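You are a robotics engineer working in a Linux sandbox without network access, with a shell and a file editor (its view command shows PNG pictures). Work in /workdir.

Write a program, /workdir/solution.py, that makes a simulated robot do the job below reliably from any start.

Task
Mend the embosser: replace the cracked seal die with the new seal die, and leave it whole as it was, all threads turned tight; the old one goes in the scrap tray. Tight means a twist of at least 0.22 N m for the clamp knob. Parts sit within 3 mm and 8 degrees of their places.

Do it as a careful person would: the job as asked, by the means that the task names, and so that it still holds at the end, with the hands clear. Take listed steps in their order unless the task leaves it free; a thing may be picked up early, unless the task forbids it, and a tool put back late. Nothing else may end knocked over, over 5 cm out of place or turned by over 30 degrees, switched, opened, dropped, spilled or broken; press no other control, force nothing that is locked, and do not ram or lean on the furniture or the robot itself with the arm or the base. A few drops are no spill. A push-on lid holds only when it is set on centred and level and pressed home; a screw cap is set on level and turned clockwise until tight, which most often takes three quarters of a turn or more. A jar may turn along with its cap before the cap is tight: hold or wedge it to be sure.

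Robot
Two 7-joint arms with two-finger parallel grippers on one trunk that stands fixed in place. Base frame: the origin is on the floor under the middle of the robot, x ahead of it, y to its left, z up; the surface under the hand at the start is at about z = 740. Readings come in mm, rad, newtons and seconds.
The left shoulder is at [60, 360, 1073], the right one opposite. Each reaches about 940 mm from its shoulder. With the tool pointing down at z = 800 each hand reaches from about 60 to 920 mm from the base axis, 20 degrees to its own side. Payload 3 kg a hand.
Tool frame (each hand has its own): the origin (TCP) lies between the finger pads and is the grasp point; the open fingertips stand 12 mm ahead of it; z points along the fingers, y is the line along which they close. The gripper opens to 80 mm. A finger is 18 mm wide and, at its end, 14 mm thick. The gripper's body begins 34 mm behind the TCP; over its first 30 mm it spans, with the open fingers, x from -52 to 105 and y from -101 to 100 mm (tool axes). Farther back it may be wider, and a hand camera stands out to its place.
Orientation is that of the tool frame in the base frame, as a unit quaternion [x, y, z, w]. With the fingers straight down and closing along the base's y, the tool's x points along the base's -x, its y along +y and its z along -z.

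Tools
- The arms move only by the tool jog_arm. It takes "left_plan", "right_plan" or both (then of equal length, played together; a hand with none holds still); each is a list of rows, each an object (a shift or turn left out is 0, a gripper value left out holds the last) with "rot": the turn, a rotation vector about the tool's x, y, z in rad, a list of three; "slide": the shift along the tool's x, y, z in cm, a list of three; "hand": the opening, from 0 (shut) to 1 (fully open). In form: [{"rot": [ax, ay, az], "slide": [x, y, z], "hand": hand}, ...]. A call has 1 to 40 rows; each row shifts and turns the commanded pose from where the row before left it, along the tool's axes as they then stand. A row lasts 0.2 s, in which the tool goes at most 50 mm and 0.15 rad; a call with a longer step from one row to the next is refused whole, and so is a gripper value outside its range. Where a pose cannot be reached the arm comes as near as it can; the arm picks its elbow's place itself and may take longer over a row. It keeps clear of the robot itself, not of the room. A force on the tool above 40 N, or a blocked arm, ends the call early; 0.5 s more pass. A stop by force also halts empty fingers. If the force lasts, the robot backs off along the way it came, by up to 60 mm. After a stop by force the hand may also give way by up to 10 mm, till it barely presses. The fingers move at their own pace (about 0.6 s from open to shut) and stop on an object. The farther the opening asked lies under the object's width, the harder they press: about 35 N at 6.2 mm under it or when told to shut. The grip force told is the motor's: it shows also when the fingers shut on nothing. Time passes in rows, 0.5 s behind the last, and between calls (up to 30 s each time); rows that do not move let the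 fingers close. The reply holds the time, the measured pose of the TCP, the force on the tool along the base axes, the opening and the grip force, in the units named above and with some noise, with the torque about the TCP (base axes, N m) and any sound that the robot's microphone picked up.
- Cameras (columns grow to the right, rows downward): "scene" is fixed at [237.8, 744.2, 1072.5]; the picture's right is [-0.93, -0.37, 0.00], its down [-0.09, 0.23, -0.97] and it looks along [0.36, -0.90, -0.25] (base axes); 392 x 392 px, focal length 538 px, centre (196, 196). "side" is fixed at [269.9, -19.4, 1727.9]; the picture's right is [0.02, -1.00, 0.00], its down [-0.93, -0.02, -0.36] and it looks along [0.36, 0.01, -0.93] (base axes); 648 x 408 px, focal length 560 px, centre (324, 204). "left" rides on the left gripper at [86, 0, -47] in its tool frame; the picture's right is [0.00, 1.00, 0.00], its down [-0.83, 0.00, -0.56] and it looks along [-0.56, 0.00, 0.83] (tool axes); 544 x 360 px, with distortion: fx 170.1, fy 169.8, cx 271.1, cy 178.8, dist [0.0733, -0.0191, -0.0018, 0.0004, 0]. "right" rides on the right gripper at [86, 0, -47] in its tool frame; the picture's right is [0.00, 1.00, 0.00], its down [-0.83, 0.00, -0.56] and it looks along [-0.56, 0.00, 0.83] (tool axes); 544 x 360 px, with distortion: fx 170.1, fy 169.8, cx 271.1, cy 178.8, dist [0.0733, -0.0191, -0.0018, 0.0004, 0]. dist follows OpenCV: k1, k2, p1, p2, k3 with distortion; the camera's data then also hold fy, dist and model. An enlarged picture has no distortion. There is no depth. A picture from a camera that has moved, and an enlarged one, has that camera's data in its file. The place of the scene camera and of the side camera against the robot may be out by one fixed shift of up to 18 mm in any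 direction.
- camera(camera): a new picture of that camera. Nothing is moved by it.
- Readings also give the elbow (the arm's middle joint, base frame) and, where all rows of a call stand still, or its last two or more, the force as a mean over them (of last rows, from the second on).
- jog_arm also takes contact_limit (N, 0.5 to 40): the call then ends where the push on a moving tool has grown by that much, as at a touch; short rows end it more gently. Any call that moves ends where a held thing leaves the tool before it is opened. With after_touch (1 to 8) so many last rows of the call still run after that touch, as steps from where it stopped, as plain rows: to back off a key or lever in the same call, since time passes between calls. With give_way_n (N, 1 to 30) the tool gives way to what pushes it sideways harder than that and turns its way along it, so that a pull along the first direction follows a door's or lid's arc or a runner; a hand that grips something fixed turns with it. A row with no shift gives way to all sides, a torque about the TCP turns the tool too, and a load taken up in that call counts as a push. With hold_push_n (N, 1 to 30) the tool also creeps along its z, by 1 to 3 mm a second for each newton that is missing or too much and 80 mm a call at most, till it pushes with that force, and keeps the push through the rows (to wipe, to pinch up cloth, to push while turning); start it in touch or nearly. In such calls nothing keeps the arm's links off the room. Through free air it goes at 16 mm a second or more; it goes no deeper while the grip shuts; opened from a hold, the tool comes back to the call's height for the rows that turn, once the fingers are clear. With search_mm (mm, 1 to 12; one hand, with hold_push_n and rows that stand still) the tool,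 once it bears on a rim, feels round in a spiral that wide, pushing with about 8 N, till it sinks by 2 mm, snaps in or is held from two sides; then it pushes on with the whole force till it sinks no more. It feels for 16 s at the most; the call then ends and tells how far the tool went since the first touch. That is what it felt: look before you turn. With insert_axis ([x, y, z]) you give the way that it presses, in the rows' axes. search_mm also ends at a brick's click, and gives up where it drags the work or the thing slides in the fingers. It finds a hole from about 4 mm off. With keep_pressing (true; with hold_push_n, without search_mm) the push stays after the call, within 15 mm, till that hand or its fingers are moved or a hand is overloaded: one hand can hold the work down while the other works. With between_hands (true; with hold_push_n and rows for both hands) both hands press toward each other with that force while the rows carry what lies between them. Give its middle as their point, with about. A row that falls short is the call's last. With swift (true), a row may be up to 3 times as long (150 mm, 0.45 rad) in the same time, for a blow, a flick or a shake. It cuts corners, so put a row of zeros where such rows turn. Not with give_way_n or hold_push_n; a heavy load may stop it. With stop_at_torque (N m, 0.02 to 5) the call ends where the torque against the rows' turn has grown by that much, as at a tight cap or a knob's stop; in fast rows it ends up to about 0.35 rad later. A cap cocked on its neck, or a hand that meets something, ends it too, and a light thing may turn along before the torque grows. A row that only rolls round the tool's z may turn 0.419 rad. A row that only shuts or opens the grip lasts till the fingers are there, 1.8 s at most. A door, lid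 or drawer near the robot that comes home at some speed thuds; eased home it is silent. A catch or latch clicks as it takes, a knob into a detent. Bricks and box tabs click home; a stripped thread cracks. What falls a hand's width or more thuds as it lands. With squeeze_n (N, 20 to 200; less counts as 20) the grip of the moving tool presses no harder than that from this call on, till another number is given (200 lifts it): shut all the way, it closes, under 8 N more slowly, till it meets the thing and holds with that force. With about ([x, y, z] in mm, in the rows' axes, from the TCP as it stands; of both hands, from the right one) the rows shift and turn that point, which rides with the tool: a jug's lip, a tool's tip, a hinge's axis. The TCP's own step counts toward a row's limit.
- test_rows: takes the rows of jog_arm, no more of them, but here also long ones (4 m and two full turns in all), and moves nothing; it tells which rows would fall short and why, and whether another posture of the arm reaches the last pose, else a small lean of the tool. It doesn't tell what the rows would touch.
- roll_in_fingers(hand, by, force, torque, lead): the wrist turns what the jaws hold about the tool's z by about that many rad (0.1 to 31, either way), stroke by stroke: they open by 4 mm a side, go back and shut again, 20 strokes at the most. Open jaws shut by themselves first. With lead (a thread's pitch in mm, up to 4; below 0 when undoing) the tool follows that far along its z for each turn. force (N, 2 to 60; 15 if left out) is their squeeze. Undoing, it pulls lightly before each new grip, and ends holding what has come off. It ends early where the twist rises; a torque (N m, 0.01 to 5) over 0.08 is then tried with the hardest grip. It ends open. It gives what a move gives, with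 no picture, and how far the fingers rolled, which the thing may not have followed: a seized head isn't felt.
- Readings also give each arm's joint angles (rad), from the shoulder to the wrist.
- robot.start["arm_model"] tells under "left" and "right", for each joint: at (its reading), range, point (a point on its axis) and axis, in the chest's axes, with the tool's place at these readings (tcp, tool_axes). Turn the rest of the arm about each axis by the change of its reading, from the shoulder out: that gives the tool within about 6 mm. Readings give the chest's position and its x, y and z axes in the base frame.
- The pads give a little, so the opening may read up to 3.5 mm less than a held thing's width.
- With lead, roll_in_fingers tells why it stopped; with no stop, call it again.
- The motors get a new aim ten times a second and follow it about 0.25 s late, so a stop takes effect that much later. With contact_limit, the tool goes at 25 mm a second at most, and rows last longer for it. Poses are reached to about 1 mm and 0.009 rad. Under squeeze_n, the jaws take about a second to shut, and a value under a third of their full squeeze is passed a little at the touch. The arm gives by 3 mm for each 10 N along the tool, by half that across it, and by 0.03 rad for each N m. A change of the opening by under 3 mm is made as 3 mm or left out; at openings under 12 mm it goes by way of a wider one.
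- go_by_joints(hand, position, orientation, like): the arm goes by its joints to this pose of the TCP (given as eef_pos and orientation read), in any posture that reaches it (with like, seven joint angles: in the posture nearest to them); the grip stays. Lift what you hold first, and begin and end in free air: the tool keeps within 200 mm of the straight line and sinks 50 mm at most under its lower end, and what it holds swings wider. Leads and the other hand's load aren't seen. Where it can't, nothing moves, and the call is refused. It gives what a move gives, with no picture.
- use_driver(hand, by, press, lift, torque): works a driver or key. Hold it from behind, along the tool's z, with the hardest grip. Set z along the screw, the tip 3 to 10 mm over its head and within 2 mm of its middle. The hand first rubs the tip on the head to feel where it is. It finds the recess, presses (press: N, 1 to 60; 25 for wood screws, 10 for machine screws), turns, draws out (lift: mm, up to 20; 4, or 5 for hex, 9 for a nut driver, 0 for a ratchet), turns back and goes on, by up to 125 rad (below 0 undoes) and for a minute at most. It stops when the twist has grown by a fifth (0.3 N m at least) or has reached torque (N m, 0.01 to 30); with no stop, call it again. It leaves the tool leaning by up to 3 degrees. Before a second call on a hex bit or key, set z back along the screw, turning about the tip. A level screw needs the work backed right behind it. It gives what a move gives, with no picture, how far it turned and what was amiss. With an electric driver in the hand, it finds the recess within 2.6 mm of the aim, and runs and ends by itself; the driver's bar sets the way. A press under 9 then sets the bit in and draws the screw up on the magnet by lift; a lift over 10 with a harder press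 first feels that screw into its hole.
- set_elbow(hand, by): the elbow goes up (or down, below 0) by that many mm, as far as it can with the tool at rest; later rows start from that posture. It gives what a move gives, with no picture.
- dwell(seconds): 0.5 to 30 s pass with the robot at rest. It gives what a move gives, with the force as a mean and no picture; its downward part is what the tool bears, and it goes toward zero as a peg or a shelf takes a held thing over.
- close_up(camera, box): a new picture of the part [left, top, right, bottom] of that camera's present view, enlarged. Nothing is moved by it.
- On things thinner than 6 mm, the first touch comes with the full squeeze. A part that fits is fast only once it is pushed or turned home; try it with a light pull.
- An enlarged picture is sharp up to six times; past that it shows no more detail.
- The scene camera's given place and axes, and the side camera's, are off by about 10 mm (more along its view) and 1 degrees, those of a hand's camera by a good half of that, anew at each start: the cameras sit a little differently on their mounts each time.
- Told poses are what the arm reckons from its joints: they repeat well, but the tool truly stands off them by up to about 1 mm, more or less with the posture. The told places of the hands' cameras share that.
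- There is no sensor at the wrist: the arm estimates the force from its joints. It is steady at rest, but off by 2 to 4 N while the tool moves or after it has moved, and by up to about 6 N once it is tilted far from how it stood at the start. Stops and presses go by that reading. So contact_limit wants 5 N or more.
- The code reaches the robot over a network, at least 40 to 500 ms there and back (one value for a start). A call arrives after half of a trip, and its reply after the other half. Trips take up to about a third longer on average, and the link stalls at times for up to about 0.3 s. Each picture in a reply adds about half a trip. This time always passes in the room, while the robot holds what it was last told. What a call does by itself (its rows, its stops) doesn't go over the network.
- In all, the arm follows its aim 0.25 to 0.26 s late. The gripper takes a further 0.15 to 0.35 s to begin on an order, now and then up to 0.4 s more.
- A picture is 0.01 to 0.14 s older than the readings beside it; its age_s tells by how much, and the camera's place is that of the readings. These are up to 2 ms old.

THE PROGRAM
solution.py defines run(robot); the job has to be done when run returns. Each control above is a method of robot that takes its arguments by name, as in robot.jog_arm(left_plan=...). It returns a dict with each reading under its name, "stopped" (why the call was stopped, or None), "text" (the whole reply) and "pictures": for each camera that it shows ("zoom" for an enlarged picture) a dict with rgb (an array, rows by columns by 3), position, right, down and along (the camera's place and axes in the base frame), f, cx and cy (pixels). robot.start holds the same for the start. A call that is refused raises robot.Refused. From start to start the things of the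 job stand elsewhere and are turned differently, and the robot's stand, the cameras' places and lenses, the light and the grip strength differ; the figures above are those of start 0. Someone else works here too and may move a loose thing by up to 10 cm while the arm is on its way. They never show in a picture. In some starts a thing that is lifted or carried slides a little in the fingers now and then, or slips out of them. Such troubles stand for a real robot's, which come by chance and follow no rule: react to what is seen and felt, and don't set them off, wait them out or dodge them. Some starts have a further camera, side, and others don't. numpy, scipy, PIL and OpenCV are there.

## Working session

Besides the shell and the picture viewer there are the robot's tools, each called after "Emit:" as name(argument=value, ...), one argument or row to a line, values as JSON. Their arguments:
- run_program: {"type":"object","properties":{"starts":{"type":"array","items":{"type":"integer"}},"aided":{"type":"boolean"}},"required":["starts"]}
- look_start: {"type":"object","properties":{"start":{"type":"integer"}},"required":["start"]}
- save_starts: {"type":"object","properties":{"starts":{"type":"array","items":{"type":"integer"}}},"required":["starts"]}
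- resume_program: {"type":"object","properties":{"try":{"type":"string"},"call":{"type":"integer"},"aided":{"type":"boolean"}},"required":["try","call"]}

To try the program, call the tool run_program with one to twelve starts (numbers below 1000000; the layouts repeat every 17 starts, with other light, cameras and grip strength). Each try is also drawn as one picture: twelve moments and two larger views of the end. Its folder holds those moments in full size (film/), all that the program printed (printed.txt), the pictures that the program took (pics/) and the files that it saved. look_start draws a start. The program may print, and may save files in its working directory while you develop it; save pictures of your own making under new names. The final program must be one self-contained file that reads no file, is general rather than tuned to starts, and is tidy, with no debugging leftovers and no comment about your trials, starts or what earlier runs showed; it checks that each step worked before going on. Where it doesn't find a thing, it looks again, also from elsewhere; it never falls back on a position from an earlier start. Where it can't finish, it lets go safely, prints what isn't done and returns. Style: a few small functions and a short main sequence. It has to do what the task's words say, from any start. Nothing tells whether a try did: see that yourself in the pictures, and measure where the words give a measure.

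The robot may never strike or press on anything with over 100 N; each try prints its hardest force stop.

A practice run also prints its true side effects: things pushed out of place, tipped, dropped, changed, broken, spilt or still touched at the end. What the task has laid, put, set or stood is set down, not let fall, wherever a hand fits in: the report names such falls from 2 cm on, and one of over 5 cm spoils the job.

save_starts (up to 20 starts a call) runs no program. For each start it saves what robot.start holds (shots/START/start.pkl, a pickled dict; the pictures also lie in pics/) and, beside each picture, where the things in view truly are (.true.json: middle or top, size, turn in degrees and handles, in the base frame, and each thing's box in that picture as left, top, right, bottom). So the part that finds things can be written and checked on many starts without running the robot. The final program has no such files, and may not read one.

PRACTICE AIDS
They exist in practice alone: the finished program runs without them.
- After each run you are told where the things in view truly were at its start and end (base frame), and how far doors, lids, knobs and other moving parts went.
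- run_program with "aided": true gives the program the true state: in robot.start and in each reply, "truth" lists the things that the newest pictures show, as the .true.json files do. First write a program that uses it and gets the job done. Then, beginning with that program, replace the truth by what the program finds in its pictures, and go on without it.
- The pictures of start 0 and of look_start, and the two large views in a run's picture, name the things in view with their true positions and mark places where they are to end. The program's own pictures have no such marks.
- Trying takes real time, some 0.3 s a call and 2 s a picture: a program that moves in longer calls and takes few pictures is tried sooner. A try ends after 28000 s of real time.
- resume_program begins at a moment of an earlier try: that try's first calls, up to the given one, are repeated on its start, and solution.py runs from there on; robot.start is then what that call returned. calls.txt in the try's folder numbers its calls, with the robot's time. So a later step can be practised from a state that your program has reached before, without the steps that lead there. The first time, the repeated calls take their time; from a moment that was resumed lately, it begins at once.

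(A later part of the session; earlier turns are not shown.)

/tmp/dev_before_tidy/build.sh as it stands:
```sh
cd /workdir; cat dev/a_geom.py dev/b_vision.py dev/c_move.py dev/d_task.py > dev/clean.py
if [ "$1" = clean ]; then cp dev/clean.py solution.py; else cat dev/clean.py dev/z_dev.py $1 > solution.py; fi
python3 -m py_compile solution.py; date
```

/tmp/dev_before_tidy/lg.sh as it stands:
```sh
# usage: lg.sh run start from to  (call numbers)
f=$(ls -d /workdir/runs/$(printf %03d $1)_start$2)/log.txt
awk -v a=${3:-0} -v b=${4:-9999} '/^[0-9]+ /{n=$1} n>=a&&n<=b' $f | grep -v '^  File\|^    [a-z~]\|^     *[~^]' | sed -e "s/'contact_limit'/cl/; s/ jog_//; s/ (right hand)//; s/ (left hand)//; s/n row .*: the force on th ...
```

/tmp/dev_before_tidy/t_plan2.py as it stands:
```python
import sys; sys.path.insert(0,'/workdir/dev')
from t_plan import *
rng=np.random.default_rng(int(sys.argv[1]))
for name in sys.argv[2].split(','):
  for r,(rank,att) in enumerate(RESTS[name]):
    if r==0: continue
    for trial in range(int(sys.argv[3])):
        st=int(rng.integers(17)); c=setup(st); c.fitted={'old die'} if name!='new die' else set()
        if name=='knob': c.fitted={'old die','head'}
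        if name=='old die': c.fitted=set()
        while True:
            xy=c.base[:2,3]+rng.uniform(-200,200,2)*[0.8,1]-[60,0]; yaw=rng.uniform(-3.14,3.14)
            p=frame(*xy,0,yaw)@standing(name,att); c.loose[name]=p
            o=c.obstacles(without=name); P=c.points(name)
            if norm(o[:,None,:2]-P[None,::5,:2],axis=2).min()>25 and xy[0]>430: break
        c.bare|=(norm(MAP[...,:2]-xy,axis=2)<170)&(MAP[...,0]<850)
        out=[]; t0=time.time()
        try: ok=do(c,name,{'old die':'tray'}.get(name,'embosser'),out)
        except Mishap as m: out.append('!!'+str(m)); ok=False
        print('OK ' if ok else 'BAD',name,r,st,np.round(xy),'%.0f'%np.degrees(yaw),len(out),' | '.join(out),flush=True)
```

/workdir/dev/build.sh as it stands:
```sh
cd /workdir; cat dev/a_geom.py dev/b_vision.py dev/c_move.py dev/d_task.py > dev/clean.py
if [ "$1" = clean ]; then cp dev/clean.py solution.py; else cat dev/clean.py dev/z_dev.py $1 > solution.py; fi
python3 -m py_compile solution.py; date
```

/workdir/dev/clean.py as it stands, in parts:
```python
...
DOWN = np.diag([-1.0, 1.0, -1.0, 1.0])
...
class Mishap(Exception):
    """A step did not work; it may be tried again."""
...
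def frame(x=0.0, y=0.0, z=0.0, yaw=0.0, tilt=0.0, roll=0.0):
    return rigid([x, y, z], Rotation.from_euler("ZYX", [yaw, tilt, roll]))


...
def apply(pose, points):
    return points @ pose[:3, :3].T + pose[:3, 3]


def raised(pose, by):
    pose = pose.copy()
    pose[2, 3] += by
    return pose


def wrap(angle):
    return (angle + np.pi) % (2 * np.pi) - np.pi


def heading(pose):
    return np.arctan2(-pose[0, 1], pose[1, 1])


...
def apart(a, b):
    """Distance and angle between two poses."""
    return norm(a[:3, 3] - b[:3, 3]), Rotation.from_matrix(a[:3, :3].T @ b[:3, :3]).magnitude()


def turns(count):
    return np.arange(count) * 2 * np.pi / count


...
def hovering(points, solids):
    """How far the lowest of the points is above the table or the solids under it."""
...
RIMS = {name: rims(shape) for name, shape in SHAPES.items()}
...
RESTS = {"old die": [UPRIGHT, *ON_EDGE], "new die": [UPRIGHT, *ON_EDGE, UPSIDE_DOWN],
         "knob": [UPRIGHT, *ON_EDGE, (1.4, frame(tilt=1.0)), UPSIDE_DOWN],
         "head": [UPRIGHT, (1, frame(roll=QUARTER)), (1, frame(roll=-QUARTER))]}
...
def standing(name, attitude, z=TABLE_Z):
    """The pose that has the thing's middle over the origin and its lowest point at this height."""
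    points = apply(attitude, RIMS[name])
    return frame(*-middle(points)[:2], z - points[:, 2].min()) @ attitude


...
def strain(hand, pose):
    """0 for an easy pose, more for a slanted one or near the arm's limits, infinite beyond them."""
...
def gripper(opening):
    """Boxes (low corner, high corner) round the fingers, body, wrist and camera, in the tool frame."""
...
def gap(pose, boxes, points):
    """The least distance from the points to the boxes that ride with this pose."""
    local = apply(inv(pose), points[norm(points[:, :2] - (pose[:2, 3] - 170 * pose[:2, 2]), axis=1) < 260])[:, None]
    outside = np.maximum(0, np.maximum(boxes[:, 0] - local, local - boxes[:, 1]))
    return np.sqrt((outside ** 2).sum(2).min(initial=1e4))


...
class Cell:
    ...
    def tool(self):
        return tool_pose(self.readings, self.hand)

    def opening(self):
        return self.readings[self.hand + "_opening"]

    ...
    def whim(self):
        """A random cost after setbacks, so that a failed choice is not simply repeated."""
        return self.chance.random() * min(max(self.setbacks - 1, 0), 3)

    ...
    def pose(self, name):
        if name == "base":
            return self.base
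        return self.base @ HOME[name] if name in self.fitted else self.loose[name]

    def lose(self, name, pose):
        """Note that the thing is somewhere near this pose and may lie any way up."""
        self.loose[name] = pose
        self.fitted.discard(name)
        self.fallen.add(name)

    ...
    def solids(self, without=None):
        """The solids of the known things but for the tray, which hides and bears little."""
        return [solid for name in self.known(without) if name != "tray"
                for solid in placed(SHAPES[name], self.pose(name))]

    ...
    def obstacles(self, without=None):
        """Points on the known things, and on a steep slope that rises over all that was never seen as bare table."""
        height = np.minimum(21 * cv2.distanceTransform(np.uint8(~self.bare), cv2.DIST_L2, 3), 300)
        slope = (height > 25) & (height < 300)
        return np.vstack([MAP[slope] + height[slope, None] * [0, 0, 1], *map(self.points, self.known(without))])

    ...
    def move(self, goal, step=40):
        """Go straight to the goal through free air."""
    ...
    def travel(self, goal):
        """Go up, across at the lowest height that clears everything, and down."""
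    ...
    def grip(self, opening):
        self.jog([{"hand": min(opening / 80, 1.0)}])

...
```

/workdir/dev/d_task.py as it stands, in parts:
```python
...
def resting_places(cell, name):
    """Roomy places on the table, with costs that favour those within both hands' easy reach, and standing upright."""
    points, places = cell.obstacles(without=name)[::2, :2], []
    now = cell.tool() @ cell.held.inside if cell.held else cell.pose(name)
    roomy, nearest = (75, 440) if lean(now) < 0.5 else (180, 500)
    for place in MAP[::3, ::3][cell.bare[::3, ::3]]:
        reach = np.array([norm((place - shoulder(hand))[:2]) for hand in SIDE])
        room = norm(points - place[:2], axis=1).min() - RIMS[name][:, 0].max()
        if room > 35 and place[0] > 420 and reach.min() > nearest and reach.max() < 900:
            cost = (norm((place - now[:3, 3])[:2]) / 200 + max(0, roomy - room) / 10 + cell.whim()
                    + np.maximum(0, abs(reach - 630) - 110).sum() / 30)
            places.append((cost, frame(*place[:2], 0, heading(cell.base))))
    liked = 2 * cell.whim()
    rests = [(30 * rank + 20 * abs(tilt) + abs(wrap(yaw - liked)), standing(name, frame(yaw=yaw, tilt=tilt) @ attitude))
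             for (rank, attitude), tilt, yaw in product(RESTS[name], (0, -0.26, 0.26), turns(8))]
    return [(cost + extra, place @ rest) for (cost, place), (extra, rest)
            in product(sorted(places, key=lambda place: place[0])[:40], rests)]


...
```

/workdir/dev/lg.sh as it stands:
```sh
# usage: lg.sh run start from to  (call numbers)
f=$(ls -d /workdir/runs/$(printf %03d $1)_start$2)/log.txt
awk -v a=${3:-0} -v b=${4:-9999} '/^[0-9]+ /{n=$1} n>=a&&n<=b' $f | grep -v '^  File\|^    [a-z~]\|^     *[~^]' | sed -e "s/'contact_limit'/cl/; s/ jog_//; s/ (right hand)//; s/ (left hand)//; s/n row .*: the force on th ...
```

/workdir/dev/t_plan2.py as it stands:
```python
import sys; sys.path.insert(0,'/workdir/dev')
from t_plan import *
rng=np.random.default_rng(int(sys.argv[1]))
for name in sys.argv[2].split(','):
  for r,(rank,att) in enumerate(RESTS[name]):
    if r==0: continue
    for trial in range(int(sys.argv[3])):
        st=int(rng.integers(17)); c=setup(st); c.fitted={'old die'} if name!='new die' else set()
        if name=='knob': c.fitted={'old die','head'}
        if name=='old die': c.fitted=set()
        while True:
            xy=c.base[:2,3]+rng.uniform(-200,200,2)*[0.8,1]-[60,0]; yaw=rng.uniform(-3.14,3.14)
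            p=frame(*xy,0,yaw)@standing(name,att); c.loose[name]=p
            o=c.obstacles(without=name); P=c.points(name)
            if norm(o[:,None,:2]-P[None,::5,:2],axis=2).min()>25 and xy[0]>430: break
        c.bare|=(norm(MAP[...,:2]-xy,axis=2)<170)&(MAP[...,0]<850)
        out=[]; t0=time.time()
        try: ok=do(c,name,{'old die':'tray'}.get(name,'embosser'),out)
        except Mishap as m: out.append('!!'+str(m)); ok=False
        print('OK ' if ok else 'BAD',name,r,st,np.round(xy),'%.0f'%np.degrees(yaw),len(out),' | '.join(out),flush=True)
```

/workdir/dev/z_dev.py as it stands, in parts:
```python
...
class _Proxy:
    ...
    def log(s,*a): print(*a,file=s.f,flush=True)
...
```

View /workdir/runs/050_start150/film.png

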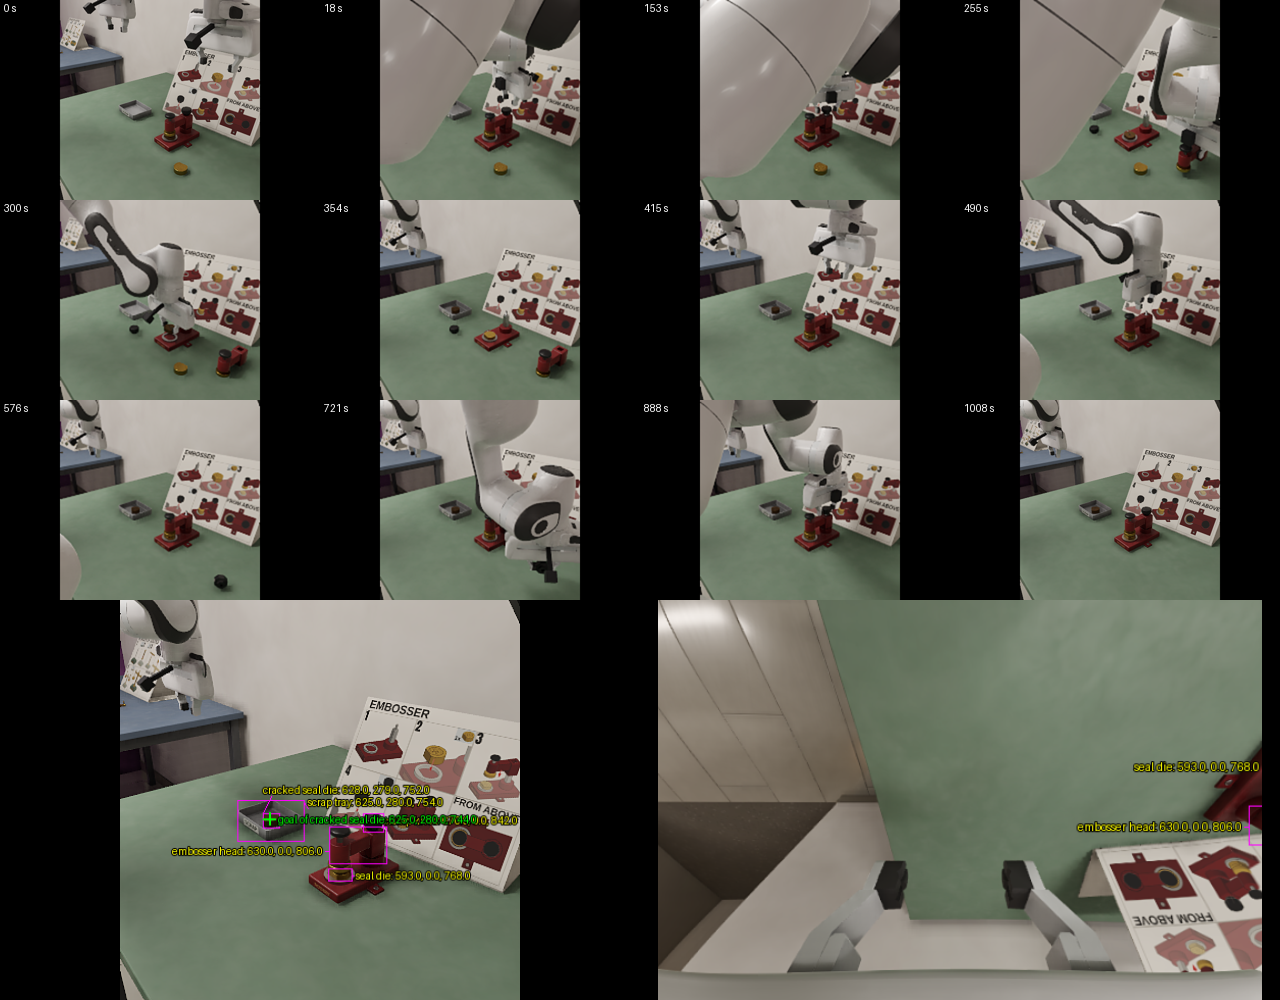

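```bash
cd /workdir && bash dev/build.sh clean && (time python3 dev/t_plan2.py 5 "knob,new die" 6 > /tmp/p_old.txt) 2>&1 | grep real; cut -c1-60 /tmp/p_old.txt | awk '{print}' | head -50
```

```text
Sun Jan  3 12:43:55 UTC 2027
real	3m11.163s
OK  knob 1 11 [ 527. -147.] -33 2 k>ta L(504,80)[3/5] slant 
OK  knob 1 13 [ 474. -230.] 180 2 k>ta R(444,-10)[5/3] slant
OK  knob 1 3 [535. -26.] 171 3 k>ta R(571,-190)[0/0] 2s | k>
OK  knob 1 11 [ 688. -191.] 137 2 k>ta R(504,80)[10/3] slant
OK  knob 1 3 [677. 148.] -98 2 k>ta L(472,-42)[8/5] slant 30
OK  knob 1 1 [747.  99.] -173 3 k>ta L(511,80)[0/0] | k>ta R
OK  knob 2 13 [460. -49.] -23 2 k>ta R(440,-5)[6/6] slant 22
OK  knob 2 12 [ 461. -290.] 71 2 k>ta L(675,-10)[8/12] slant
OK  knob 2 9 [ 766. -206.] -65 2 k>ta R(530,54)[7/5] slant 3
OK  knob 2 7 [ 586. -244.] 156 2 k>ta R(564,-250)[3/5] slant
OK  knob 2 14 [538. 175.] 20 3 k>ta R(608,-340)[0/0] 2s | k>
OK  knob 2 1 [537.  47.] 63 2 k>ta R(585,-310)[8/3] slant 45
OK  knob 3 16 [444. 127.] 49 2 k>ta R(620,-280)[2/5] slant 1
OK  knob 3 11 [630.  19.] -110 2 k>ta R(500,50)[1/6] slant 5
OK  knob 3 3 [692. 124.] -125 2 k>ta L(617,-247)[4/3] slant 
OK  knob 3 6 [738.  89.] -36 2 k>ta L(530,80)[4/5] slant 5/5
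OK  knob 3 7 [ 639. -250.] -29 2 k>ta R(560,-250)[4/2] slant
OK  knob 3 9 [615.  96.] -112 2 k>ta R(530,50)[2/4] slant 20
OK  knob 4 14 [460. -38.] -153 3 k>ta R(639,-269)[3/6] slant
OK  knob 4 13 [735.  82.] -130 3 k>ta L(440,-22)[6/6] slant 
OK  knob 4 5 [543. -53.] 19 3 k>ta R(450,0)[2/6] slant 22/53
OK  knob 4 8 [ 503. -227.] -179 3 k>ta R(600,-350)[3/7] slan
OK  knob 4 12 [469.  21.] 140 6 k>ta R(572,-370)[7/6] slant 
OK  knob 4 3 [ 462. -184.] -126 3 k>ta L(637,-220)[2/6] slan
OK  new die 1 5 [ 525. -230.] -102 2 n>ta R(591,-281)[5/3] s
OK  new die 1 3 [652. 154.] -54 2 n>ta L(530,140)[5/6] slant
OK  new die 1 6 [619.  80.] -97 2 n>ta L(559,110)[4/5] slant
OK  new die 1 6 [ 526. -233.] 11 2 n>ta L(530,80)[3/6] slant
OK  new die 1 8 [ 627. -242.] 20 2 n>ta R(621,-311)[3/6] sla
OK  new die 1 8 [ 575. -174.] 176 2 n>ta R(591,-281)[6/7] sl
OK  new die 2 8 [ 666. -132.] -20 2 n>ta R(621,-311)[3/5] sl
OK  new die 2 12 [ 444. -331.] -174 2 n>ta L(440,-14)[4/6] s
OK  new die 2 2 [ 786. -135.] 68 3 n>ta R(552,-220)[4/2] sla
OK  new die 2 4 [ 490. -324.] -111 2 n>ta R(558,-368)[3/11] 
OK  new die 2 9 [ 598. -105.] 152 2 n>ta L(530,45)[2/6] slan
OK  new die 2 11 [574.  -7.] -90 2 n>ta L(495,50)[6/2] slant
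OK  new die 3 7 [ 614. -213.] 157 3 n>ta R(567,-250)[2/6] sl
OK  new die 3 3 [ 577. -130.] -180 3 n>ta R(655,-315)[4/7] s
OK  new die 3 9 [ 579. -133.] 37 3 n>ta R(567,-310)[2/6] sla
OK  new die 3 1 [774. 106.] -93 4 n>ta L(502,80)[1/1] slant 
OK  new die 3 5 [ 755. -209.] 127 3 n>ta R(614,-304)[5/6] sl
OK  new die 3 10 [637. -37.] -64 3 n>ta L(500,12)[2/6] slant
```

```bash
cd /workdir && python3 - <<'EOF'
p='dev/d_task.py'; s=open(p).read()
old=s[s.index('            places.append((cost, frame(*place[:2], 0, heading(cell.base))))'):s.index('    return [(cost + extra, place @ rest)')]
new='''            places.append((cost, frame(*place[:2])))
    liked, rests = 2 * cell.whim(), []
    for (rank, attitude), tilt, yaw in product(RESTS[name], (0, -0.26, 0.26), turns(8)):
        rest = frame(yaw=heading(cell.base)) @ standing(name, frame(yaw=yaw, tilt=tilt) @ attitude)
        in_vain = rank > 0 and apart(now, rest)[1] < 0.5
        rests.append((30 * rank + 20 * abs(tilt) + abs(wrap(yaw - liked)) + 10 * in_vain, rest))
'''
s=s.replace(old,new); open(p,'w').write(s)
EOF
cat > dev/y_near.py <<'EOF'

# ---- practice only: lets the knob or the new die tumble right beside the embosser, to exercise the recovery
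_put=put; _rng=[None]; _DROPS=set()
def put(cell,name,where):
    if _rng[0] is None:
        _rng[0]=np.random.default_rng(int(cell.robot.start['pictures']['left']['rgb'].sum())%100000+1)
        _DROPS.update([('knob','embosser'),('new die','embosser')])
    r=_rng[0]
    if (name,where) in _DROPS:
        _DROPS.discard((name,where)); grip=cell.held.grip; pts=cell.obstacles()
        load=apply(cell.held.inside,RIMS[name]); boxes=np.r_[gripper(cell.opening()+14),[[load.min(0),load.max(0)]]]
        for _ in range(3000):
            x=r.choice([r.uniform(-75,-25),r.uniform(25,70)]); y=r.choice([-1,1])*r.uniform(44,50)
            p=cell.base@frame(x,y,r.uniform(50,70),r.uniform(-3.14,3.14))@DOWN
            if strain(cell.hand,p)<1 and gap(p,boxes,pts)>6: break
        else: return _put(cell,name,where)
        cell.travel(raised(p,40)); cell.move(p,10)
        held,cell.held=cell.held,None; pose=cell.tool()@held.inside
        cell.grip(grip.width+14)
        cell.lose(name,raised(pose,-max(0,hovering(apply(pose,RIMS[name]),cell.solids()))))
        _P.log('!!!!! TEST DROP',name,where,np.round(pose[:3,3]-cell.base[:3,3]))
        cell.move(raised(p,25))
        raise Mishap(f'test drop of the {name} on the way to the {where}')
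    return _put(cell,name,where)
EOF
bash dev/build.sh dev/y_near.py
```

```text
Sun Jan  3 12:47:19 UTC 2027
```

Emit:
run_program(
  starts=[74,75,76,77,78,79,80,81],
  aided=true,
)

```text
start 74: the program ran to its end; ended at 976 s after 363 calls; force stops 0; side effects: none; picture: runs/051_start74/film.png
truly, at the start (base frame, mm): seal die middle [713.0, -168.0, 748.0], turned -12.0 degrees; embosser head middle [730.0, -50.0, 806.0], turned -90.0 degrees; clamp knob middle [770.0, -50.0, 842.0], turned -90.0 degrees; cracked seal die middle [692.0, -50.0, 768.0], turned -90.0 degrees; scrap tray top [725.0, 230.0, 744.0], turned -90.0 degrees; embosser plunger middle [690.0, -50.0, 815.0], slid to -0.0 (shut 0.0, open 4.0); scrap tray middle [725.0, 230.0, 754.0], turned -90.0 degrees
truly, at the end (base frame, mm): seal die middle [693.0, -50.0, 768.0], turned -89.0 degrees; embosser head middle [730.0, -50.0, 806.0], turned -90.0 degrees; clamp knob middle [770.0, -50.0, 842.0], turned -170.0 degrees; cracked seal die middle [727.0, 228.0, 752.0], turned -120.0 degrees; scrap tray top [725.0, 230.0, 744.0], turned -90.0 degrees; scrap tray middle [725.0, 230.0, 754.0], turned -90.0 degrees
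truly, parts that move: embosser plunger slides from 0 (shut) to 4 (open) mm: -0 at the start, -0 to -0 on the way, -0 at the end
Trying again: test drop of the new die on the way to the embosser
Trying again: the new die has been moved
Trying again: the new die slipped out of the fingers
Trying again: test drop of the knob on the way to the embosser
The embosser is mended.

start 75: the program ran to its end; ended at 858 s after 279 calls; force stops 0; side effects: none; picture: runs/051_start75/film.png
truly, at the start (base frame, mm): seal die middle [766.0, -253.0, 748.0], turned 53.0 degrees; embosser head middle [730.0, -50.0, 806.0], turned -90.0 degrees; clamp knob middle [770.0, -50.0, 842.0], turned -90.0 degrees; cracked seal die middle [692.0, -50.0, 768.0], turned -90.0 degrees; scrap tray top [725.0, 230.0, 744.0], turned -90.0 degrees; embosser plunger middle [690.0, -50.0, 815.0], slid to -0.0 (shut 0.0, open 4.0); scrap tray middle [725.0, 230.0, 754.0], turned -90.0 degrees
truly, at the end (base frame, mm): seal die middle [693.0, -51.0, 768.0], turned -93.0 degrees; embosser head middle [730.0, -50.0, 806.0], turned -90.0 degrees; clamp knob middle [770.0, -50.0, 842.0], turned -168.0 degrees; cracked seal die middle [729.0, 228.0, 752.0], turned -121.0 degrees; scrap tray top [725.0, 230.0, 744.0], turned -90.0 degrees; scrap tray middle [725.0, 230.0, 754.0], turned -90.0 degrees
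truly, parts that move: embosser plunger slides from 0 (shut) to 4 (open) mm: -0 at the start, -0 to -0 on the way, -0 at the end
Trying again: the knob slipped out of the fingers
Trying again: test drop of the new die on the way to the embosser
Trying again: the new die has been moved
Trying again: test drop of the knob on the way to the embosser
The embosser is mended.

start 76: the program ran to its end; ended at 764 s after 251 calls; force stops 0; side effects: none; picture: runs/051_start76/film.png
truly, at the start (base frame, mm): seal die middle [588.0, -165.0, 748.0], turned -10.0 degrees; embosser head middle [580.0, -50.0, 806.0], turned -90.0 degrees; clamp knob middle [620.0, -50.0, 842.0], turned -90.0 degrees; cracked seal die middle [542.0, -50.0, 768.0], turned -90.0 degrees; scrap tray top [575.0, 230.0, 744.0], turned -90.0 degrees; scrap tray middle [575.0, 230.0, 754.0], turned -90.0 degrees; embosser plunger middle [540.0, -50.0, 815.0], slid to -0.0 (shut 0.0, open 4.0); leaflet middle [840.0, -51.0, 873.0], turned -94.0 degrees
truly, at the end (base frame, mm): seal die middle [543.0, -50.0, 768.0], turned -90.0 degrees; embosser head middle [580.0, -50.0, 806.0], turned -90.0 degrees; clamp knob middle [620.0, -50.0, 842.0], turned 149.0 degrees; cracked seal die middle [578.0, 230.0, 752.0], turned -60.0 degrees; scrap tray top [575.0, 230.0, 744.0], turned -90.0 degrees; scrap tray middle [575.0, 230.0, 754.0], turned -90.0 degrees
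truly, parts that move: embosser plunger slides from 0 (shut) to 4 (open) mm: -0 at the start, -0 to -0 on the way, -0 at the end
Trying again: test drop of the new die on the way to the embosser
Trying again: test drop of the knob on the way to the embosser
The embosser is mended.

start 77: the program ran to its end; ended at 799 s after 269 calls; force stops 0; side effects: none; picture: runs/051_start77/film.png
truly, at the start (base frame, mm): seal die middle [704.0, -256.0, 748.0], turned 119.0 degrees; embosser head middle [730.0, -100.0, 806.0], turned -90.0 degrees; clamp knob middle [770.0, -100.0, 842.0], turned -90.0 degrees; cracked seal die middle [692.0, -100.0, 768.0], turned -90.0 degrees; scrap tray top [725.0, 180.0, 744.0], turned -90.0 degrees; scrap tray middle [725.0, 180.0, 754.0], turned -90.0 degrees; embosser plunger middle [690.0, -100.0, 815.0], slid to -0.0 (shut 0.0, open 4.0)
truly, at the end (base frame, mm): seal die middle [693.0, -100.0, 768.0], turned -89.0 degrees; embosser head middle [730.0, -100.0, 806.0], turned -91.0 degrees; clamp knob middle [770.0, -100.0, 842.0], turned 13.0 degrees; cracked seal die middle [728.0, 182.0, 752.0], turned -59.0 degrees; scrap tray top [725.0, 180.0, 744.0], turned -90.0 degrees; scrap tray middle [725.0, 180.0, 754.0], turned -90.0 degrees
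truly, parts that move: embosser plunger slides from 0 (shut) to 4 (open) mm: -0 at the start, -0 to -0 on the way, -0 at the end
Trying again: the new die slipped out of the fingers
Trying again: test drop of the new die on the way to the embosser
Trying again: the head has been moved
Trying again: test drop of the knob on the way to the embosser
The embosser is mended.

start 78: the program ran to its end; ended at 1053 s after 421 calls; force stops 0; side effects: none; picture: runs/051_start78/film.png
truly, at the start (base frame, mm): seal die middle [600.0, -131.0, 748.0], turned 179.0 degrees; embosser head middle [730.0, -150.0, 806.0], turned -90.0 degrees; clamp knob middle [770.0, -150.0, 842.0], turned -90.0 degrees; cracked seal die middle [692.0, -150.0, 768.0], turned -90.0 degrees; scrap tray top [725.0, 130.0, 744.0], turned -90.0 degrees; scrap tray middle [725.0, 130.0, 754.0], turned -90.0 degrees; embosser plunger middle [690.0, -150.0, 815.0], slid to -0.0 (shut 0.0, open 4.0); leaflet middle [988.0, -50.0, 873.0], turned -85.0 degrees
truly, at the end (base frame, mm): seal die middle [693.0, -151.0, 768.0], turned -93.0 degrees; embosser head middle [730.0, -150.0, 806.0], turned -90.0 degrees; clamp knob middle [770.0, -150.0, 842.0], turned -168.0 degrees; cracked seal die middle [728.0, 129.0, 752.0], turned -120.0 degrees; scrap tray top [725.0, 130.0, 744.0], turned -90.0 degrees; embosser plunger middle [690.0, -150.0, 815.0], slid to -0.0 (shut 0.0, open 4.0)
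truly, parts that move: embosser plunger slides from 0 (shut) to 4 (open) mm: -0 at the start, -0 to -0 on the way, -0 at the end
Trying again: the head slipped out of the fingers
Trying again: test drop of the new die on the way to the embosser
Trying again: the new die slipped out of the fingers
Trying again: the new die slipped out of the fingers
Trying again: the new die slipped out of the fingers
Trying again: test drop of the knob on the way to the embosser
The embosser is mended.

start 79: the program ran to its end; ended at 777 s after 251 calls; force stops 0; side effects: none; picture: runs/051_start79/film.png
truly, at the start (base frame, mm): seal die middle [751.0, 44.0, 748.0], turned -135.0 degrees; embosser head middle [730.0, -100.0, 806.0], turned -90.0 degrees; clamp knob middle [770.0, -100.0, 842.0], turned -90.0 degrees; cracked seal die middle [692.0, -100.0, 768.0], turned -90.0 degrees; scrap tray top [725.0, 180.0, 744.0], turned -90.0 degrees; embosser plunger middle [690.0, -100.0, 815.0], slid to -0.0 (shut 0.0, open 4.0); scrap tray middle [725.0, 180.0, 754.0], turned -90.0 degrees
truly, at the end (base frame, mm): seal die middle [693.0, -100.0, 768.0], turned -90.0 degrees; embosser head middle [730.0, -100.0, 806.0], turned -90.0 degrees; clamp knob middle [770.0, -100.0, 842.0], turned -167.0 degrees; cracked seal die middle [729.0, 179.0, 752.0], turned -121.0 degrees; scrap tray top [725.0, 180.0, 744.0], turned -90.0 degrees; scrap tray middle [725.0, 180.0, 754.0], turned -90.0 degrees
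truly, parts that move: embosser plunger slides from 0 (shut) to 4 (open) mm: -0 at the start, -0 to -0 on the way, -0 at the end
Trying again: test drop of the new die on the way to the embosser
Trying again: test drop of the knob on the way to the embosser
The embosser is mended.

start 80: the program ran to its end; ended at 1043 s after 372 calls; force stops 0; side effects: none; picture: runs/051_start80/film.png
truly, at the start (base frame, mm): seal die middle [440.0, -74.0, 748.0], turned -60.0 degrees; embosser head middle [580.0, -150.0, 806.0], turned -90.0 degrees; clamp knob middle [620.0, -150.0, 842.0], turned -90.0 degrees; cracked seal die middle [542.0, -150.0, 768.0], turned -90.0 degrees; scrap tray top [575.0, 130.0, 744.0], turned -90.0 degrees; embosser plunger middle [540.0, -150.0, 815.0], slid to -0.0 (shut 0.0, open 4.0); scrap tray middle [575.0, 130.0, 754.0], turned -90.0 degrees
truly, at the end (base frame, mm): seal die middle [542.0, -150.0, 768.0], turned -90.0 degrees; embosser head middle [580.0, -150.0, 806.0], turned -91.0 degrees; clamp knob middle [620.0, -150.0, 842.0], turned 13.0 degrees; scrap tray top [575.0, 130.0, 744.0], turned -90.0 degrees; embosser plunger middle [540.0, -149.0, 815.0], slid to -0.0 (shut 0.0, open 4.0); scrap tray middle [575.0, 130.0, 754.0], turned -90.0 degrees
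truly, parts that move: embosser plunger slides from 0 (shut) to 4 (open) mm: -0 at the start, -0 to -0 on the way, -0 at the end
Trying again: the head slipped out of the fingers
Trying again: the head has been moved
Trying again: the head slipped out of the fingers
Trying again: the new die slipped out of the fingers
Trying again: test drop of the knob on the way to the embosser
The embosser is mended.

start 81: the program ran to its end; ended at 873 s after 280 calls; force stops 0; side effects: none; picture: runs/051_start81/film.png
truly, at the start (base frame, mm): seal die middle [722.0, -228.0, 748.0], turned 6.0 degrees; embosser head middle [680.0, -50.0, 806.0], turned -90.0 degrees; clamp knob middle [720.0, -50.0, 842.0], turned -90.0 degrees; cracked seal die middle [642.0, -50.0, 768.0], turned -90.0 degrees; scrap tray top [675.0, 230.0, 744.0], turned -90.0 degrees; embosser plunger middle [640.0, -50.0, 815.0], slid to -0.0 (shut 0.0, open 4.0); scrap tray middle [675.0, 230.0, 754.0], turned -90.0 degrees
truly, at the end (base frame, mm): seal die middle [643.0, -50.0, 768.0], turned -90.0 degrees; embosser head middle [680.0, -51.0, 806.0], turned -90.0 degrees; clamp knob middle [720.0, -50.0, 842.0], turned -123.0 degrees; scrap tray top [675.0, 230.0, 744.0], turned -90.0 degrees; scrap tray middle [675.0, 230.0, 754.0], turned -90.0 degrees
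truly, parts that move: embosser plunger slides from 0 (shut) to 4 (open) mm: -0 at the start, -0 to -0 on the way, -0 at the end
Trying again: test drop of the new die on the way to the embosser
Trying again: the arm stopped short of its goal
Trying again: the arm stopped short of its goal
Trying again: test drop of the knob on the way to the embosser
The embosser is mended.
```

```bash
cd /workdir && for s in 80 81; do echo == $s; bash dev/lg.sh 51 $s 0 999 200 | grep "measure.*old die\|in_tray"; done; for s in 74 78; do echo == $s; bash dev/lg.sh 51 $s 0 999 210 | grep  "route new\|>>>\|examine.*new\|!!!"; done; for s in 74 75 76 77 78 79 80 81; do echo == $s; bash dev/lg.sh 51 $s 0 999 250 | sed -n '/TEST DROP knob/,$p' | grep  "route\|>>>\|examine\|!!!" | sed 's/\[0[^]]*\]//' | cut -c1-170 | head -6; done
```

```text
== 80
 measure True [0.95] old die at [577. 130.2 744. ] ypr [26.1 -0. -0. ] ERR [0.2 0.3 0. ] 0.1 0.1s
 in_tray True
== 81
 measure True [0.89] old die at [674.2 231. 744. ] ypr [-150.4 -0. 0. ] ERR [-1. 0.8 0. ] 0.6 0.1s
 in_tray True
== 74
 route new die embosser -> embosser right grip w41 grasp yaw -0 lean 0 goal [689. -50. 760.] yaw -0 lean 0 0.3s
 route new die embosser -> embosser right grip w41 grasp yaw -0 lean 0 goal [690. -51. 760.] yaw -0 lean 0 0.2s
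!!!!! TEST DROP new die embosser [-69. -45. 43.]
>>> Trying again: test drop of the new die on the way to the embosser
 examine True [0.98 0.98 0.98 0.97 0.97 0.97 0.66 0.66 'of 28'] new die at [ 674.9 -152.7 755. ] ypr [-112.9 -0.8 179.6] MID [ 674.8 -153.6 747.4] lean 179 TRUE [673.0 -154.0 748.0] yaw -23.0 tilt 180 (n107) 2.
 route new die embosser -> table right grip w41 grasp yaw -0 lean 150 goal [ 568. -280. 759.] yaw -0 lean 105 2.2s
 route new die embosser -> table right grip w41 grasp yaw -0 lean 150 goal [ 568. -280. 759.] yaw -0 lean 105 1.8s
>>> Trying again: the new die has been moved
 examine True [0.99 0.99 0.99 0.99 0.99 0.99 0.99 0.71 'of 28'] new die at [ 600.2 -123.9 755. ] ypr [-109.3 0. 179.9] MID [ 600.2 -124.9 747.4] lean 180 TRUE [599.0 -125.0 748.0] yaw -19.0 tilt 180 (n123) 3.2s
 route new die embosser -> table right grip w41 grasp yaw -0 lean 158 goal [ 568. -280. 759.] yaw -0 lean 105 2.5s
 route new die embosser -> table right grip w41 grasp yaw -0 lean 158 goal [ 568. -280. 759.] yaw -0 lean 105 1.5s
 route new die embosser -> table right grip w41 grasp yaw 0 lean 158 goal [ 568. -250. 759.] yaw -0 lean 105 0.1s
 examine True [0.99 0.99 0.99 0.83 0.83 0.83 0.76 0.75 'of 28'] new die at [ 572.2 -250.7 755.8] ypr [ 65.4 -89.4 -65.3] MID [ 564.6 -250.7 758.3] lean 90 TRUE [564.0 -250.0 758.0] yaw -90.0 tilt 90 (n148) 2.9s
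 route new die embosser -> table left grip w41 grasp yaw 180 lean 45 goal [ 589. -279. 744.] yaw 135 lean 15 1.8s
 route new die embosser -> table left grip w41 grasp yaw 180 lean 45 goal [ 559. -279. 744.] yaw 135 lean 15 0.9s
 route new die embosser -> table left grip w41 grasp yaw -180 lean 45 goal [ 560. -280. 744.] yaw 90 lean 15 0.1s
 examine True [0.89 0.89 0.89 0.86 0.86 0.86 0.59 0.57 'of 28'] new die at [ 559.5 -282.3 739.7] ypr [97.2 0.1 -0.6] ERR [ 0.2 -0.8 -0.3] 0.2 2.8s
 route new die embosser -> embosser right grip w41 grasp yaw 15 lean 0 goal [690. -51. 760.] yaw -0 lean 0 0.3s
 route new die embosser -> embosser right grip w41 grasp yaw -0 lean 0 goal [690. -51. 760.] yaw -0 lean 0 0.2s
 route new die embosser -> embosser right grip w41 grasp yaw -0 lean 0 goal [690. -51. 760.] yaw -0 lean 0 0.0s
>>> Trying again: the new die slipped out of the fingers
 examine True [0.99 0.98 0.98 0.97 0.97 0.97 0.68 0.67 'of 28'] new die at [ 591.3 -232.7 740.2] ypr [63.4 0.6 0.7] ERR [ 0.4 -0.4 0.2] -0.6 2.7s
 route new die embosser -> embosser right grip w41 grasp yaw 15 lean 0 goal [690. -51. 760.] yaw -0 lean 0 0.3s
 route new die embosser -> embosser right grip w41 grasp yaw 45 lean 0 goal [690. -51. 760.] yaw -0 lean 0 0.2s
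 route new die embosser -> embosser right grip w41 grasp yaw 45 lean 0 goal [690. -51. 760.] yaw -0 lean 0 0.0s
!!!!! TEST DROP knob embosser [ 45. -49. 53.]
>>> Trying again: test drop of the knob on the way to the embosser
>>> The embosser is mended.
== 78
>>> Trying again: the head slipped out of the fingers
 route new die embosser -> embosser right grip w41 grasp yaw 45 lean 0 goal [ 690. -150. 760.] yaw 0 lean 0 0.5s
 route new die embosser -> embosser right grip w41 grasp yaw 45 lean 0 goal [ 690. -151. 760.] yaw 0 lean 0 0.2s
!!!!! TEST DROP new die embosser [-53. 48. 46.]
>>> Trying again: test drop of the new die on the way to the embosser
 examine True [0.89 0.86 0.74 0.71 0.65 0.64 0.64 0.6 'of 28'] new die at [699. -98. 760.7] ypr [ 8.1 42. -88.9] MID [698.1 -90.5 760.8] lean 89 TRUE [699.0 -89.0 759.0] yaw 6.0 tilt 90 (n148) 2.6s
 route new die embosser -> table right grip w41 grasp yaw 30 lean 75 goal [ 552. -370. 760.] yaw 0 lean 75 1.9s
 route new die embosser -> table right grip w41 grasp yaw 30 lean 75 goal [ 552. -370. 760.] yaw 0 lean 75 1.3s
 route new die embosser -> table right grip w41 grasp yaw 30 lean 75 goal [ 552. -370. 760.] yaw 0 lean 75 0.1s
 examine True [1.0 1.0 1.0 1.0 0.75 0.75 0.75 0.74 'of 28'] new die at [ 557.4 -368.2 760.7] ypr [-89.6 84.3 -89.5] MID [ 565. -368.3 758.7] lean 90 TRUE [565.0 -368.0 758.0] yaw -90.0 tilt 90 (n172) 2.6s
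 route new die embosser -> table right grip w41 grasp yaw -0 lean 38 goal [ 560. -374. 745.] yaw 90 lean 15 1.3s
 route new die embosser -> table right grip w41 grasp yaw -0 lean 45 goal [ 560. -374. 745.] yaw 90 lean 15 1.2s
 route new die embosser -> table right grip w41 grasp yaw -0 lean 45 goal [ 560. -374. 745.] yaw 90 lean 15 0.1s
>>> Trying again: the new die slipped out of the fingers
 examine True [1.0 1.0 1.0 0.75 0.75 0.74 0.73 0.73 'of 28'] new die at [ 557.9 -372.2 760.6] ypr [-88.9 84.1 -88. ] MID [ 565.5 -372.3 758.6] lean 90 TRUE [566.0 -372.0 758.0] yaw -91.0 tilt 90 (n191) 2.5s
 route new die embosser -> table right grip w41 grasp yaw -0 lean 38 goal [ 559. -371. 745.] yaw 45 lean 15 1.3s
 route new die embosser -> table right grip w41 grasp yaw -0 lean 45 goal [ 560. -374. 745.] yaw 90 lean 15 1.1s
 route new die embosser -> table right grip w41 grasp yaw 0 lean 45 goal [ 561. -371. 745.] yaw 135 lean 15 0.1s
>>> Trying again: the new die slipped out of the fingers
 examine True [0.99 0.99 0.99 0.99 0.99 0.99 0.98 0.98 'of 28'] new die at [ 641.2 -371.2 755.3] ypr [-1.525e+02 -1.000e-01 1.795e+02] MID [ 640.5 -371.1 747.7] lean 179 TRUE [639.0 -371.0 748.0] yaw -62.0 tilt
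 route new die embosser -> table right grip w41 grasp yaw -0 lean 158 goal [ 568. -370. 759.] yaw 0 lean 105 2.1s
 route new die embosser -> table right grip w41 grasp yaw -0 lean 158 goal [ 568. -370. 759.] yaw 0 lean 105 2.1s
 route new die embosser -> table right grip w41 grasp yaw 0 lean 158 goal [ 568. -370. 759.] yaw 0 lean 105 0.1s
 examine True [0.81 0.81 0.8 0.75 0.75 0.74 0.71 0.71 'of 28'] new die at [ 571.1 -371.7 756. ] ypr [ 58.7 -89.5 -58.8] MID [ 563.5 -371.7 758.5] lean 90 TRUE [563.0 -371.0 758.0] yaw -90.0 tilt 90 (n236) 2.6s
 route new die embosser -> table right grip w41 grasp yaw 180 lean 90 goal [ 555. -335. 756.] yaw 135 lean 90 1.2s
 route new die embosser -> table right grip w41 grasp yaw -0 lean 90 goal [ 555. -365. 756.] yaw 135 lean 90 1.1s
 route new die embosser -> table right grip w41 grasp yaw -0 lean 90 goal [ 555. -365. 756.] yaw 135 lean 90 0.1s
 examine True [0.97 0.97 0.78 0.78 0.78 0.78 0.77 0.74 'of 28'] new die at [ 554.1 -364.7 756.1] ypr [-118.8 -89.4 -105.8] MID [ 559.5 -370.1 758.5] lean 90 TRUE [560.0 -369.0 758.0] yaw 45.0 tilt 90 (n260) 2.5
 route new die embosser -> table right grip w41 grasp yaw 180 lean 45 goal [ 560. -370. 744.] yaw -90 lean 15 1.1s
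 route new die embosser -> table right grip w41 grasp yaw -0 lean 60 goal [ 561. -371. 744.] yaw -45 lean 15 1.0s
 route new die embosser -> table right grip w41 grasp yaw -0 lean 60 goal [ 561. -371. 744.] yaw -45 lean 15 0.1s
>>> Trying again: the new die slipped out of the fingers
 examine True [0.89 0.88 0.88 0.88 0.88 0.87 0.64 0.59 'of 28'] new die at [ 542.4 -433.9 740. ] ypr [-65.4 0.5 0.1] ERR [-0.5 -1.2 -0. ] -0.4 2.6s
 route new die embosser -> embosser right grip w41 grasp yaw 135 lean 0 goal [ 690. -151. 760.] yaw 0 lean 0 0.2s
 route new die embosser -> embosser right grip w41 grasp yaw -0 lean 0 goal [ 690. -151. 760.] yaw 0 lean 0 0.2s
 route new die embosser -> embosser right grip w41 grasp yaw 0 lean 1 goal [ 690. -151. 760.] yaw 0 lean 0 0.0s
!!!!! TEST DROP knob embosser [ 56. -46. 51.]
>>> Trying again: test drop of the knob on the way to the embosser
>>> The embosser is mended.
== 74
!!!!! TEST DROP knob embosser [ 45. -49. 53.]
>>> Trying again: test drop of the knob on the way to the embosser
260 close_up right < examine g
262 close_up right < examine g
264 close_up right < examine g
 examine True  knob at [ 767.7 -162.4 764.1] ypr [ 16. -1.5 -177.3] MID [ 767.7 -161.4 752.1] lean 177 TRUE [768.0 -161.0 752.0] yaw 128.0 tilt 180 (n264) 2.4s
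== 75
!!!!! TEST DROP knob embosser [ 48. -49. 49.]
>>> Trying again: test drop of the knob on the way to the embosser
226 close_up right < examine g
228 close_up right < examine g
230 close_up right < examine g
 examine True  knob at [ 783.3 -132.7 763.4] ypr [ 77.6 -1.2 -178. ] MID [ 783. -131.9 751.4] lean 178 TRUE [783.0 -133.0 752.0] yaw -80.0 tilt 180 (n230) 2.7s
== 76
!!!!! TEST DROP knob embosser [ 66. -45. 50.]
>>> Trying again: test drop of the knob on the way to the embosser
199 close_up right < examine g
201 close_up right < examine g
203 close_up right < examine g
 examine True  knob at [ 673.7 -167.3 756.2] ypr [-98.1 89.5 36.8] MID [ 663.7 -177.4 756.3] lean 90 TRUE [665.0 -175.0 758.0] yaw -45.0 tilt 90 (n203) 2.5s
== 77
!!!!! TEST DROP knob embosser [ 59. -49. 51.]
>>> Trying again: test drop of the knob on the way to the embosser
216 close_up right < examine g
218 close_up right < examine g
220 close_up right < examine g
 examine True  knob at [ 794.8 -248.7 763.5] ypr [-164.4 -0.3 179.9] MID [ 795. -248.8 751.6] lean 180 TRUE [794.0 -249.0 752.0] yaw -52.0 tilt 180 (n220) 2.8s
== 78
!!!!! TEST DROP knob embosser [ 56. -46. 51.]
>>> Trying again: test drop of the knob on the way to the embosser
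345 close_up right < examine g
347 close_up right < examine g
349 close_up right < examine g
 examine True  knob at [ 804.8 -273.5 757.7] ypr [-5. 88.9 31. ] MID [ 815.8 -282.6 757.9] lean 89 TRUE [814.0 -279.0 758.0] yaw 54.0 tilt 90 (n349) 2.9s
== 79
!!!!! TEST DROP knob embosser [ 47. -48. 50.]
>>> Trying again: test drop of the knob on the way to the embosser
171 close_up right < examine g
173 close_up right < examine g
175 close_up right < examine g
 examine True  knob at [ 772. -209.5 763.6] ypr [ 37.7 -1.1 -177.5] MID [ 771.8 -208.9 751.6] lean 177 TRUE [769.0 -210.0 754.0] yaw -79.0 tilt 176 (n162) 3.0s
== 80
!!!!! TEST DROP knob embosser [68. 45. 49.]
>>> Trying again: test drop of the knob on the way to the embosser
292 close_up right < examine g
294 close_up right < examine g
296 close_up right < examine g
 examine True  knob at [586.3 -83.9 764.4] ypr [-127.2 67.6 -178.9] MID [595.2 -73.7 758.4] lean 112 TRUE [592.0 -76.0 761.0] yaw 151.0 tilt 112 (n296) 2.4s
== 81
!!!!! TEST DROP knob embosser [ 43. -48. 47.]
>>> Trying again: test drop of the knob on the way to the embosser
230 close_up right < examine g
232 close_up right < examine g
234 close_up right < examine g
 examine True  knob at [ 733.4 -142.4 756.6] ypr [-129.3 88.9 -14.5] MID [ 726.7 -154.2 756.9] lean 89 TRUE [730.0 -154.0 758.0] yaw -25.0 tilt 90 (n234) 2.8s
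```

```bash
cd /workdir && bash dev/build.sh clean && awk 'length>120' solution.py; cp solution.py dev/final_052.py; python3 -m pyflakes solution.py 2>&1 | head; grep -n "open(\|pickle\|truth\|start [0-9]\|trial" solution.py; wc -l solution.py
```

```text
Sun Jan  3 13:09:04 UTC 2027
python3.13: No module named pyflakes
1181 solution.py
```

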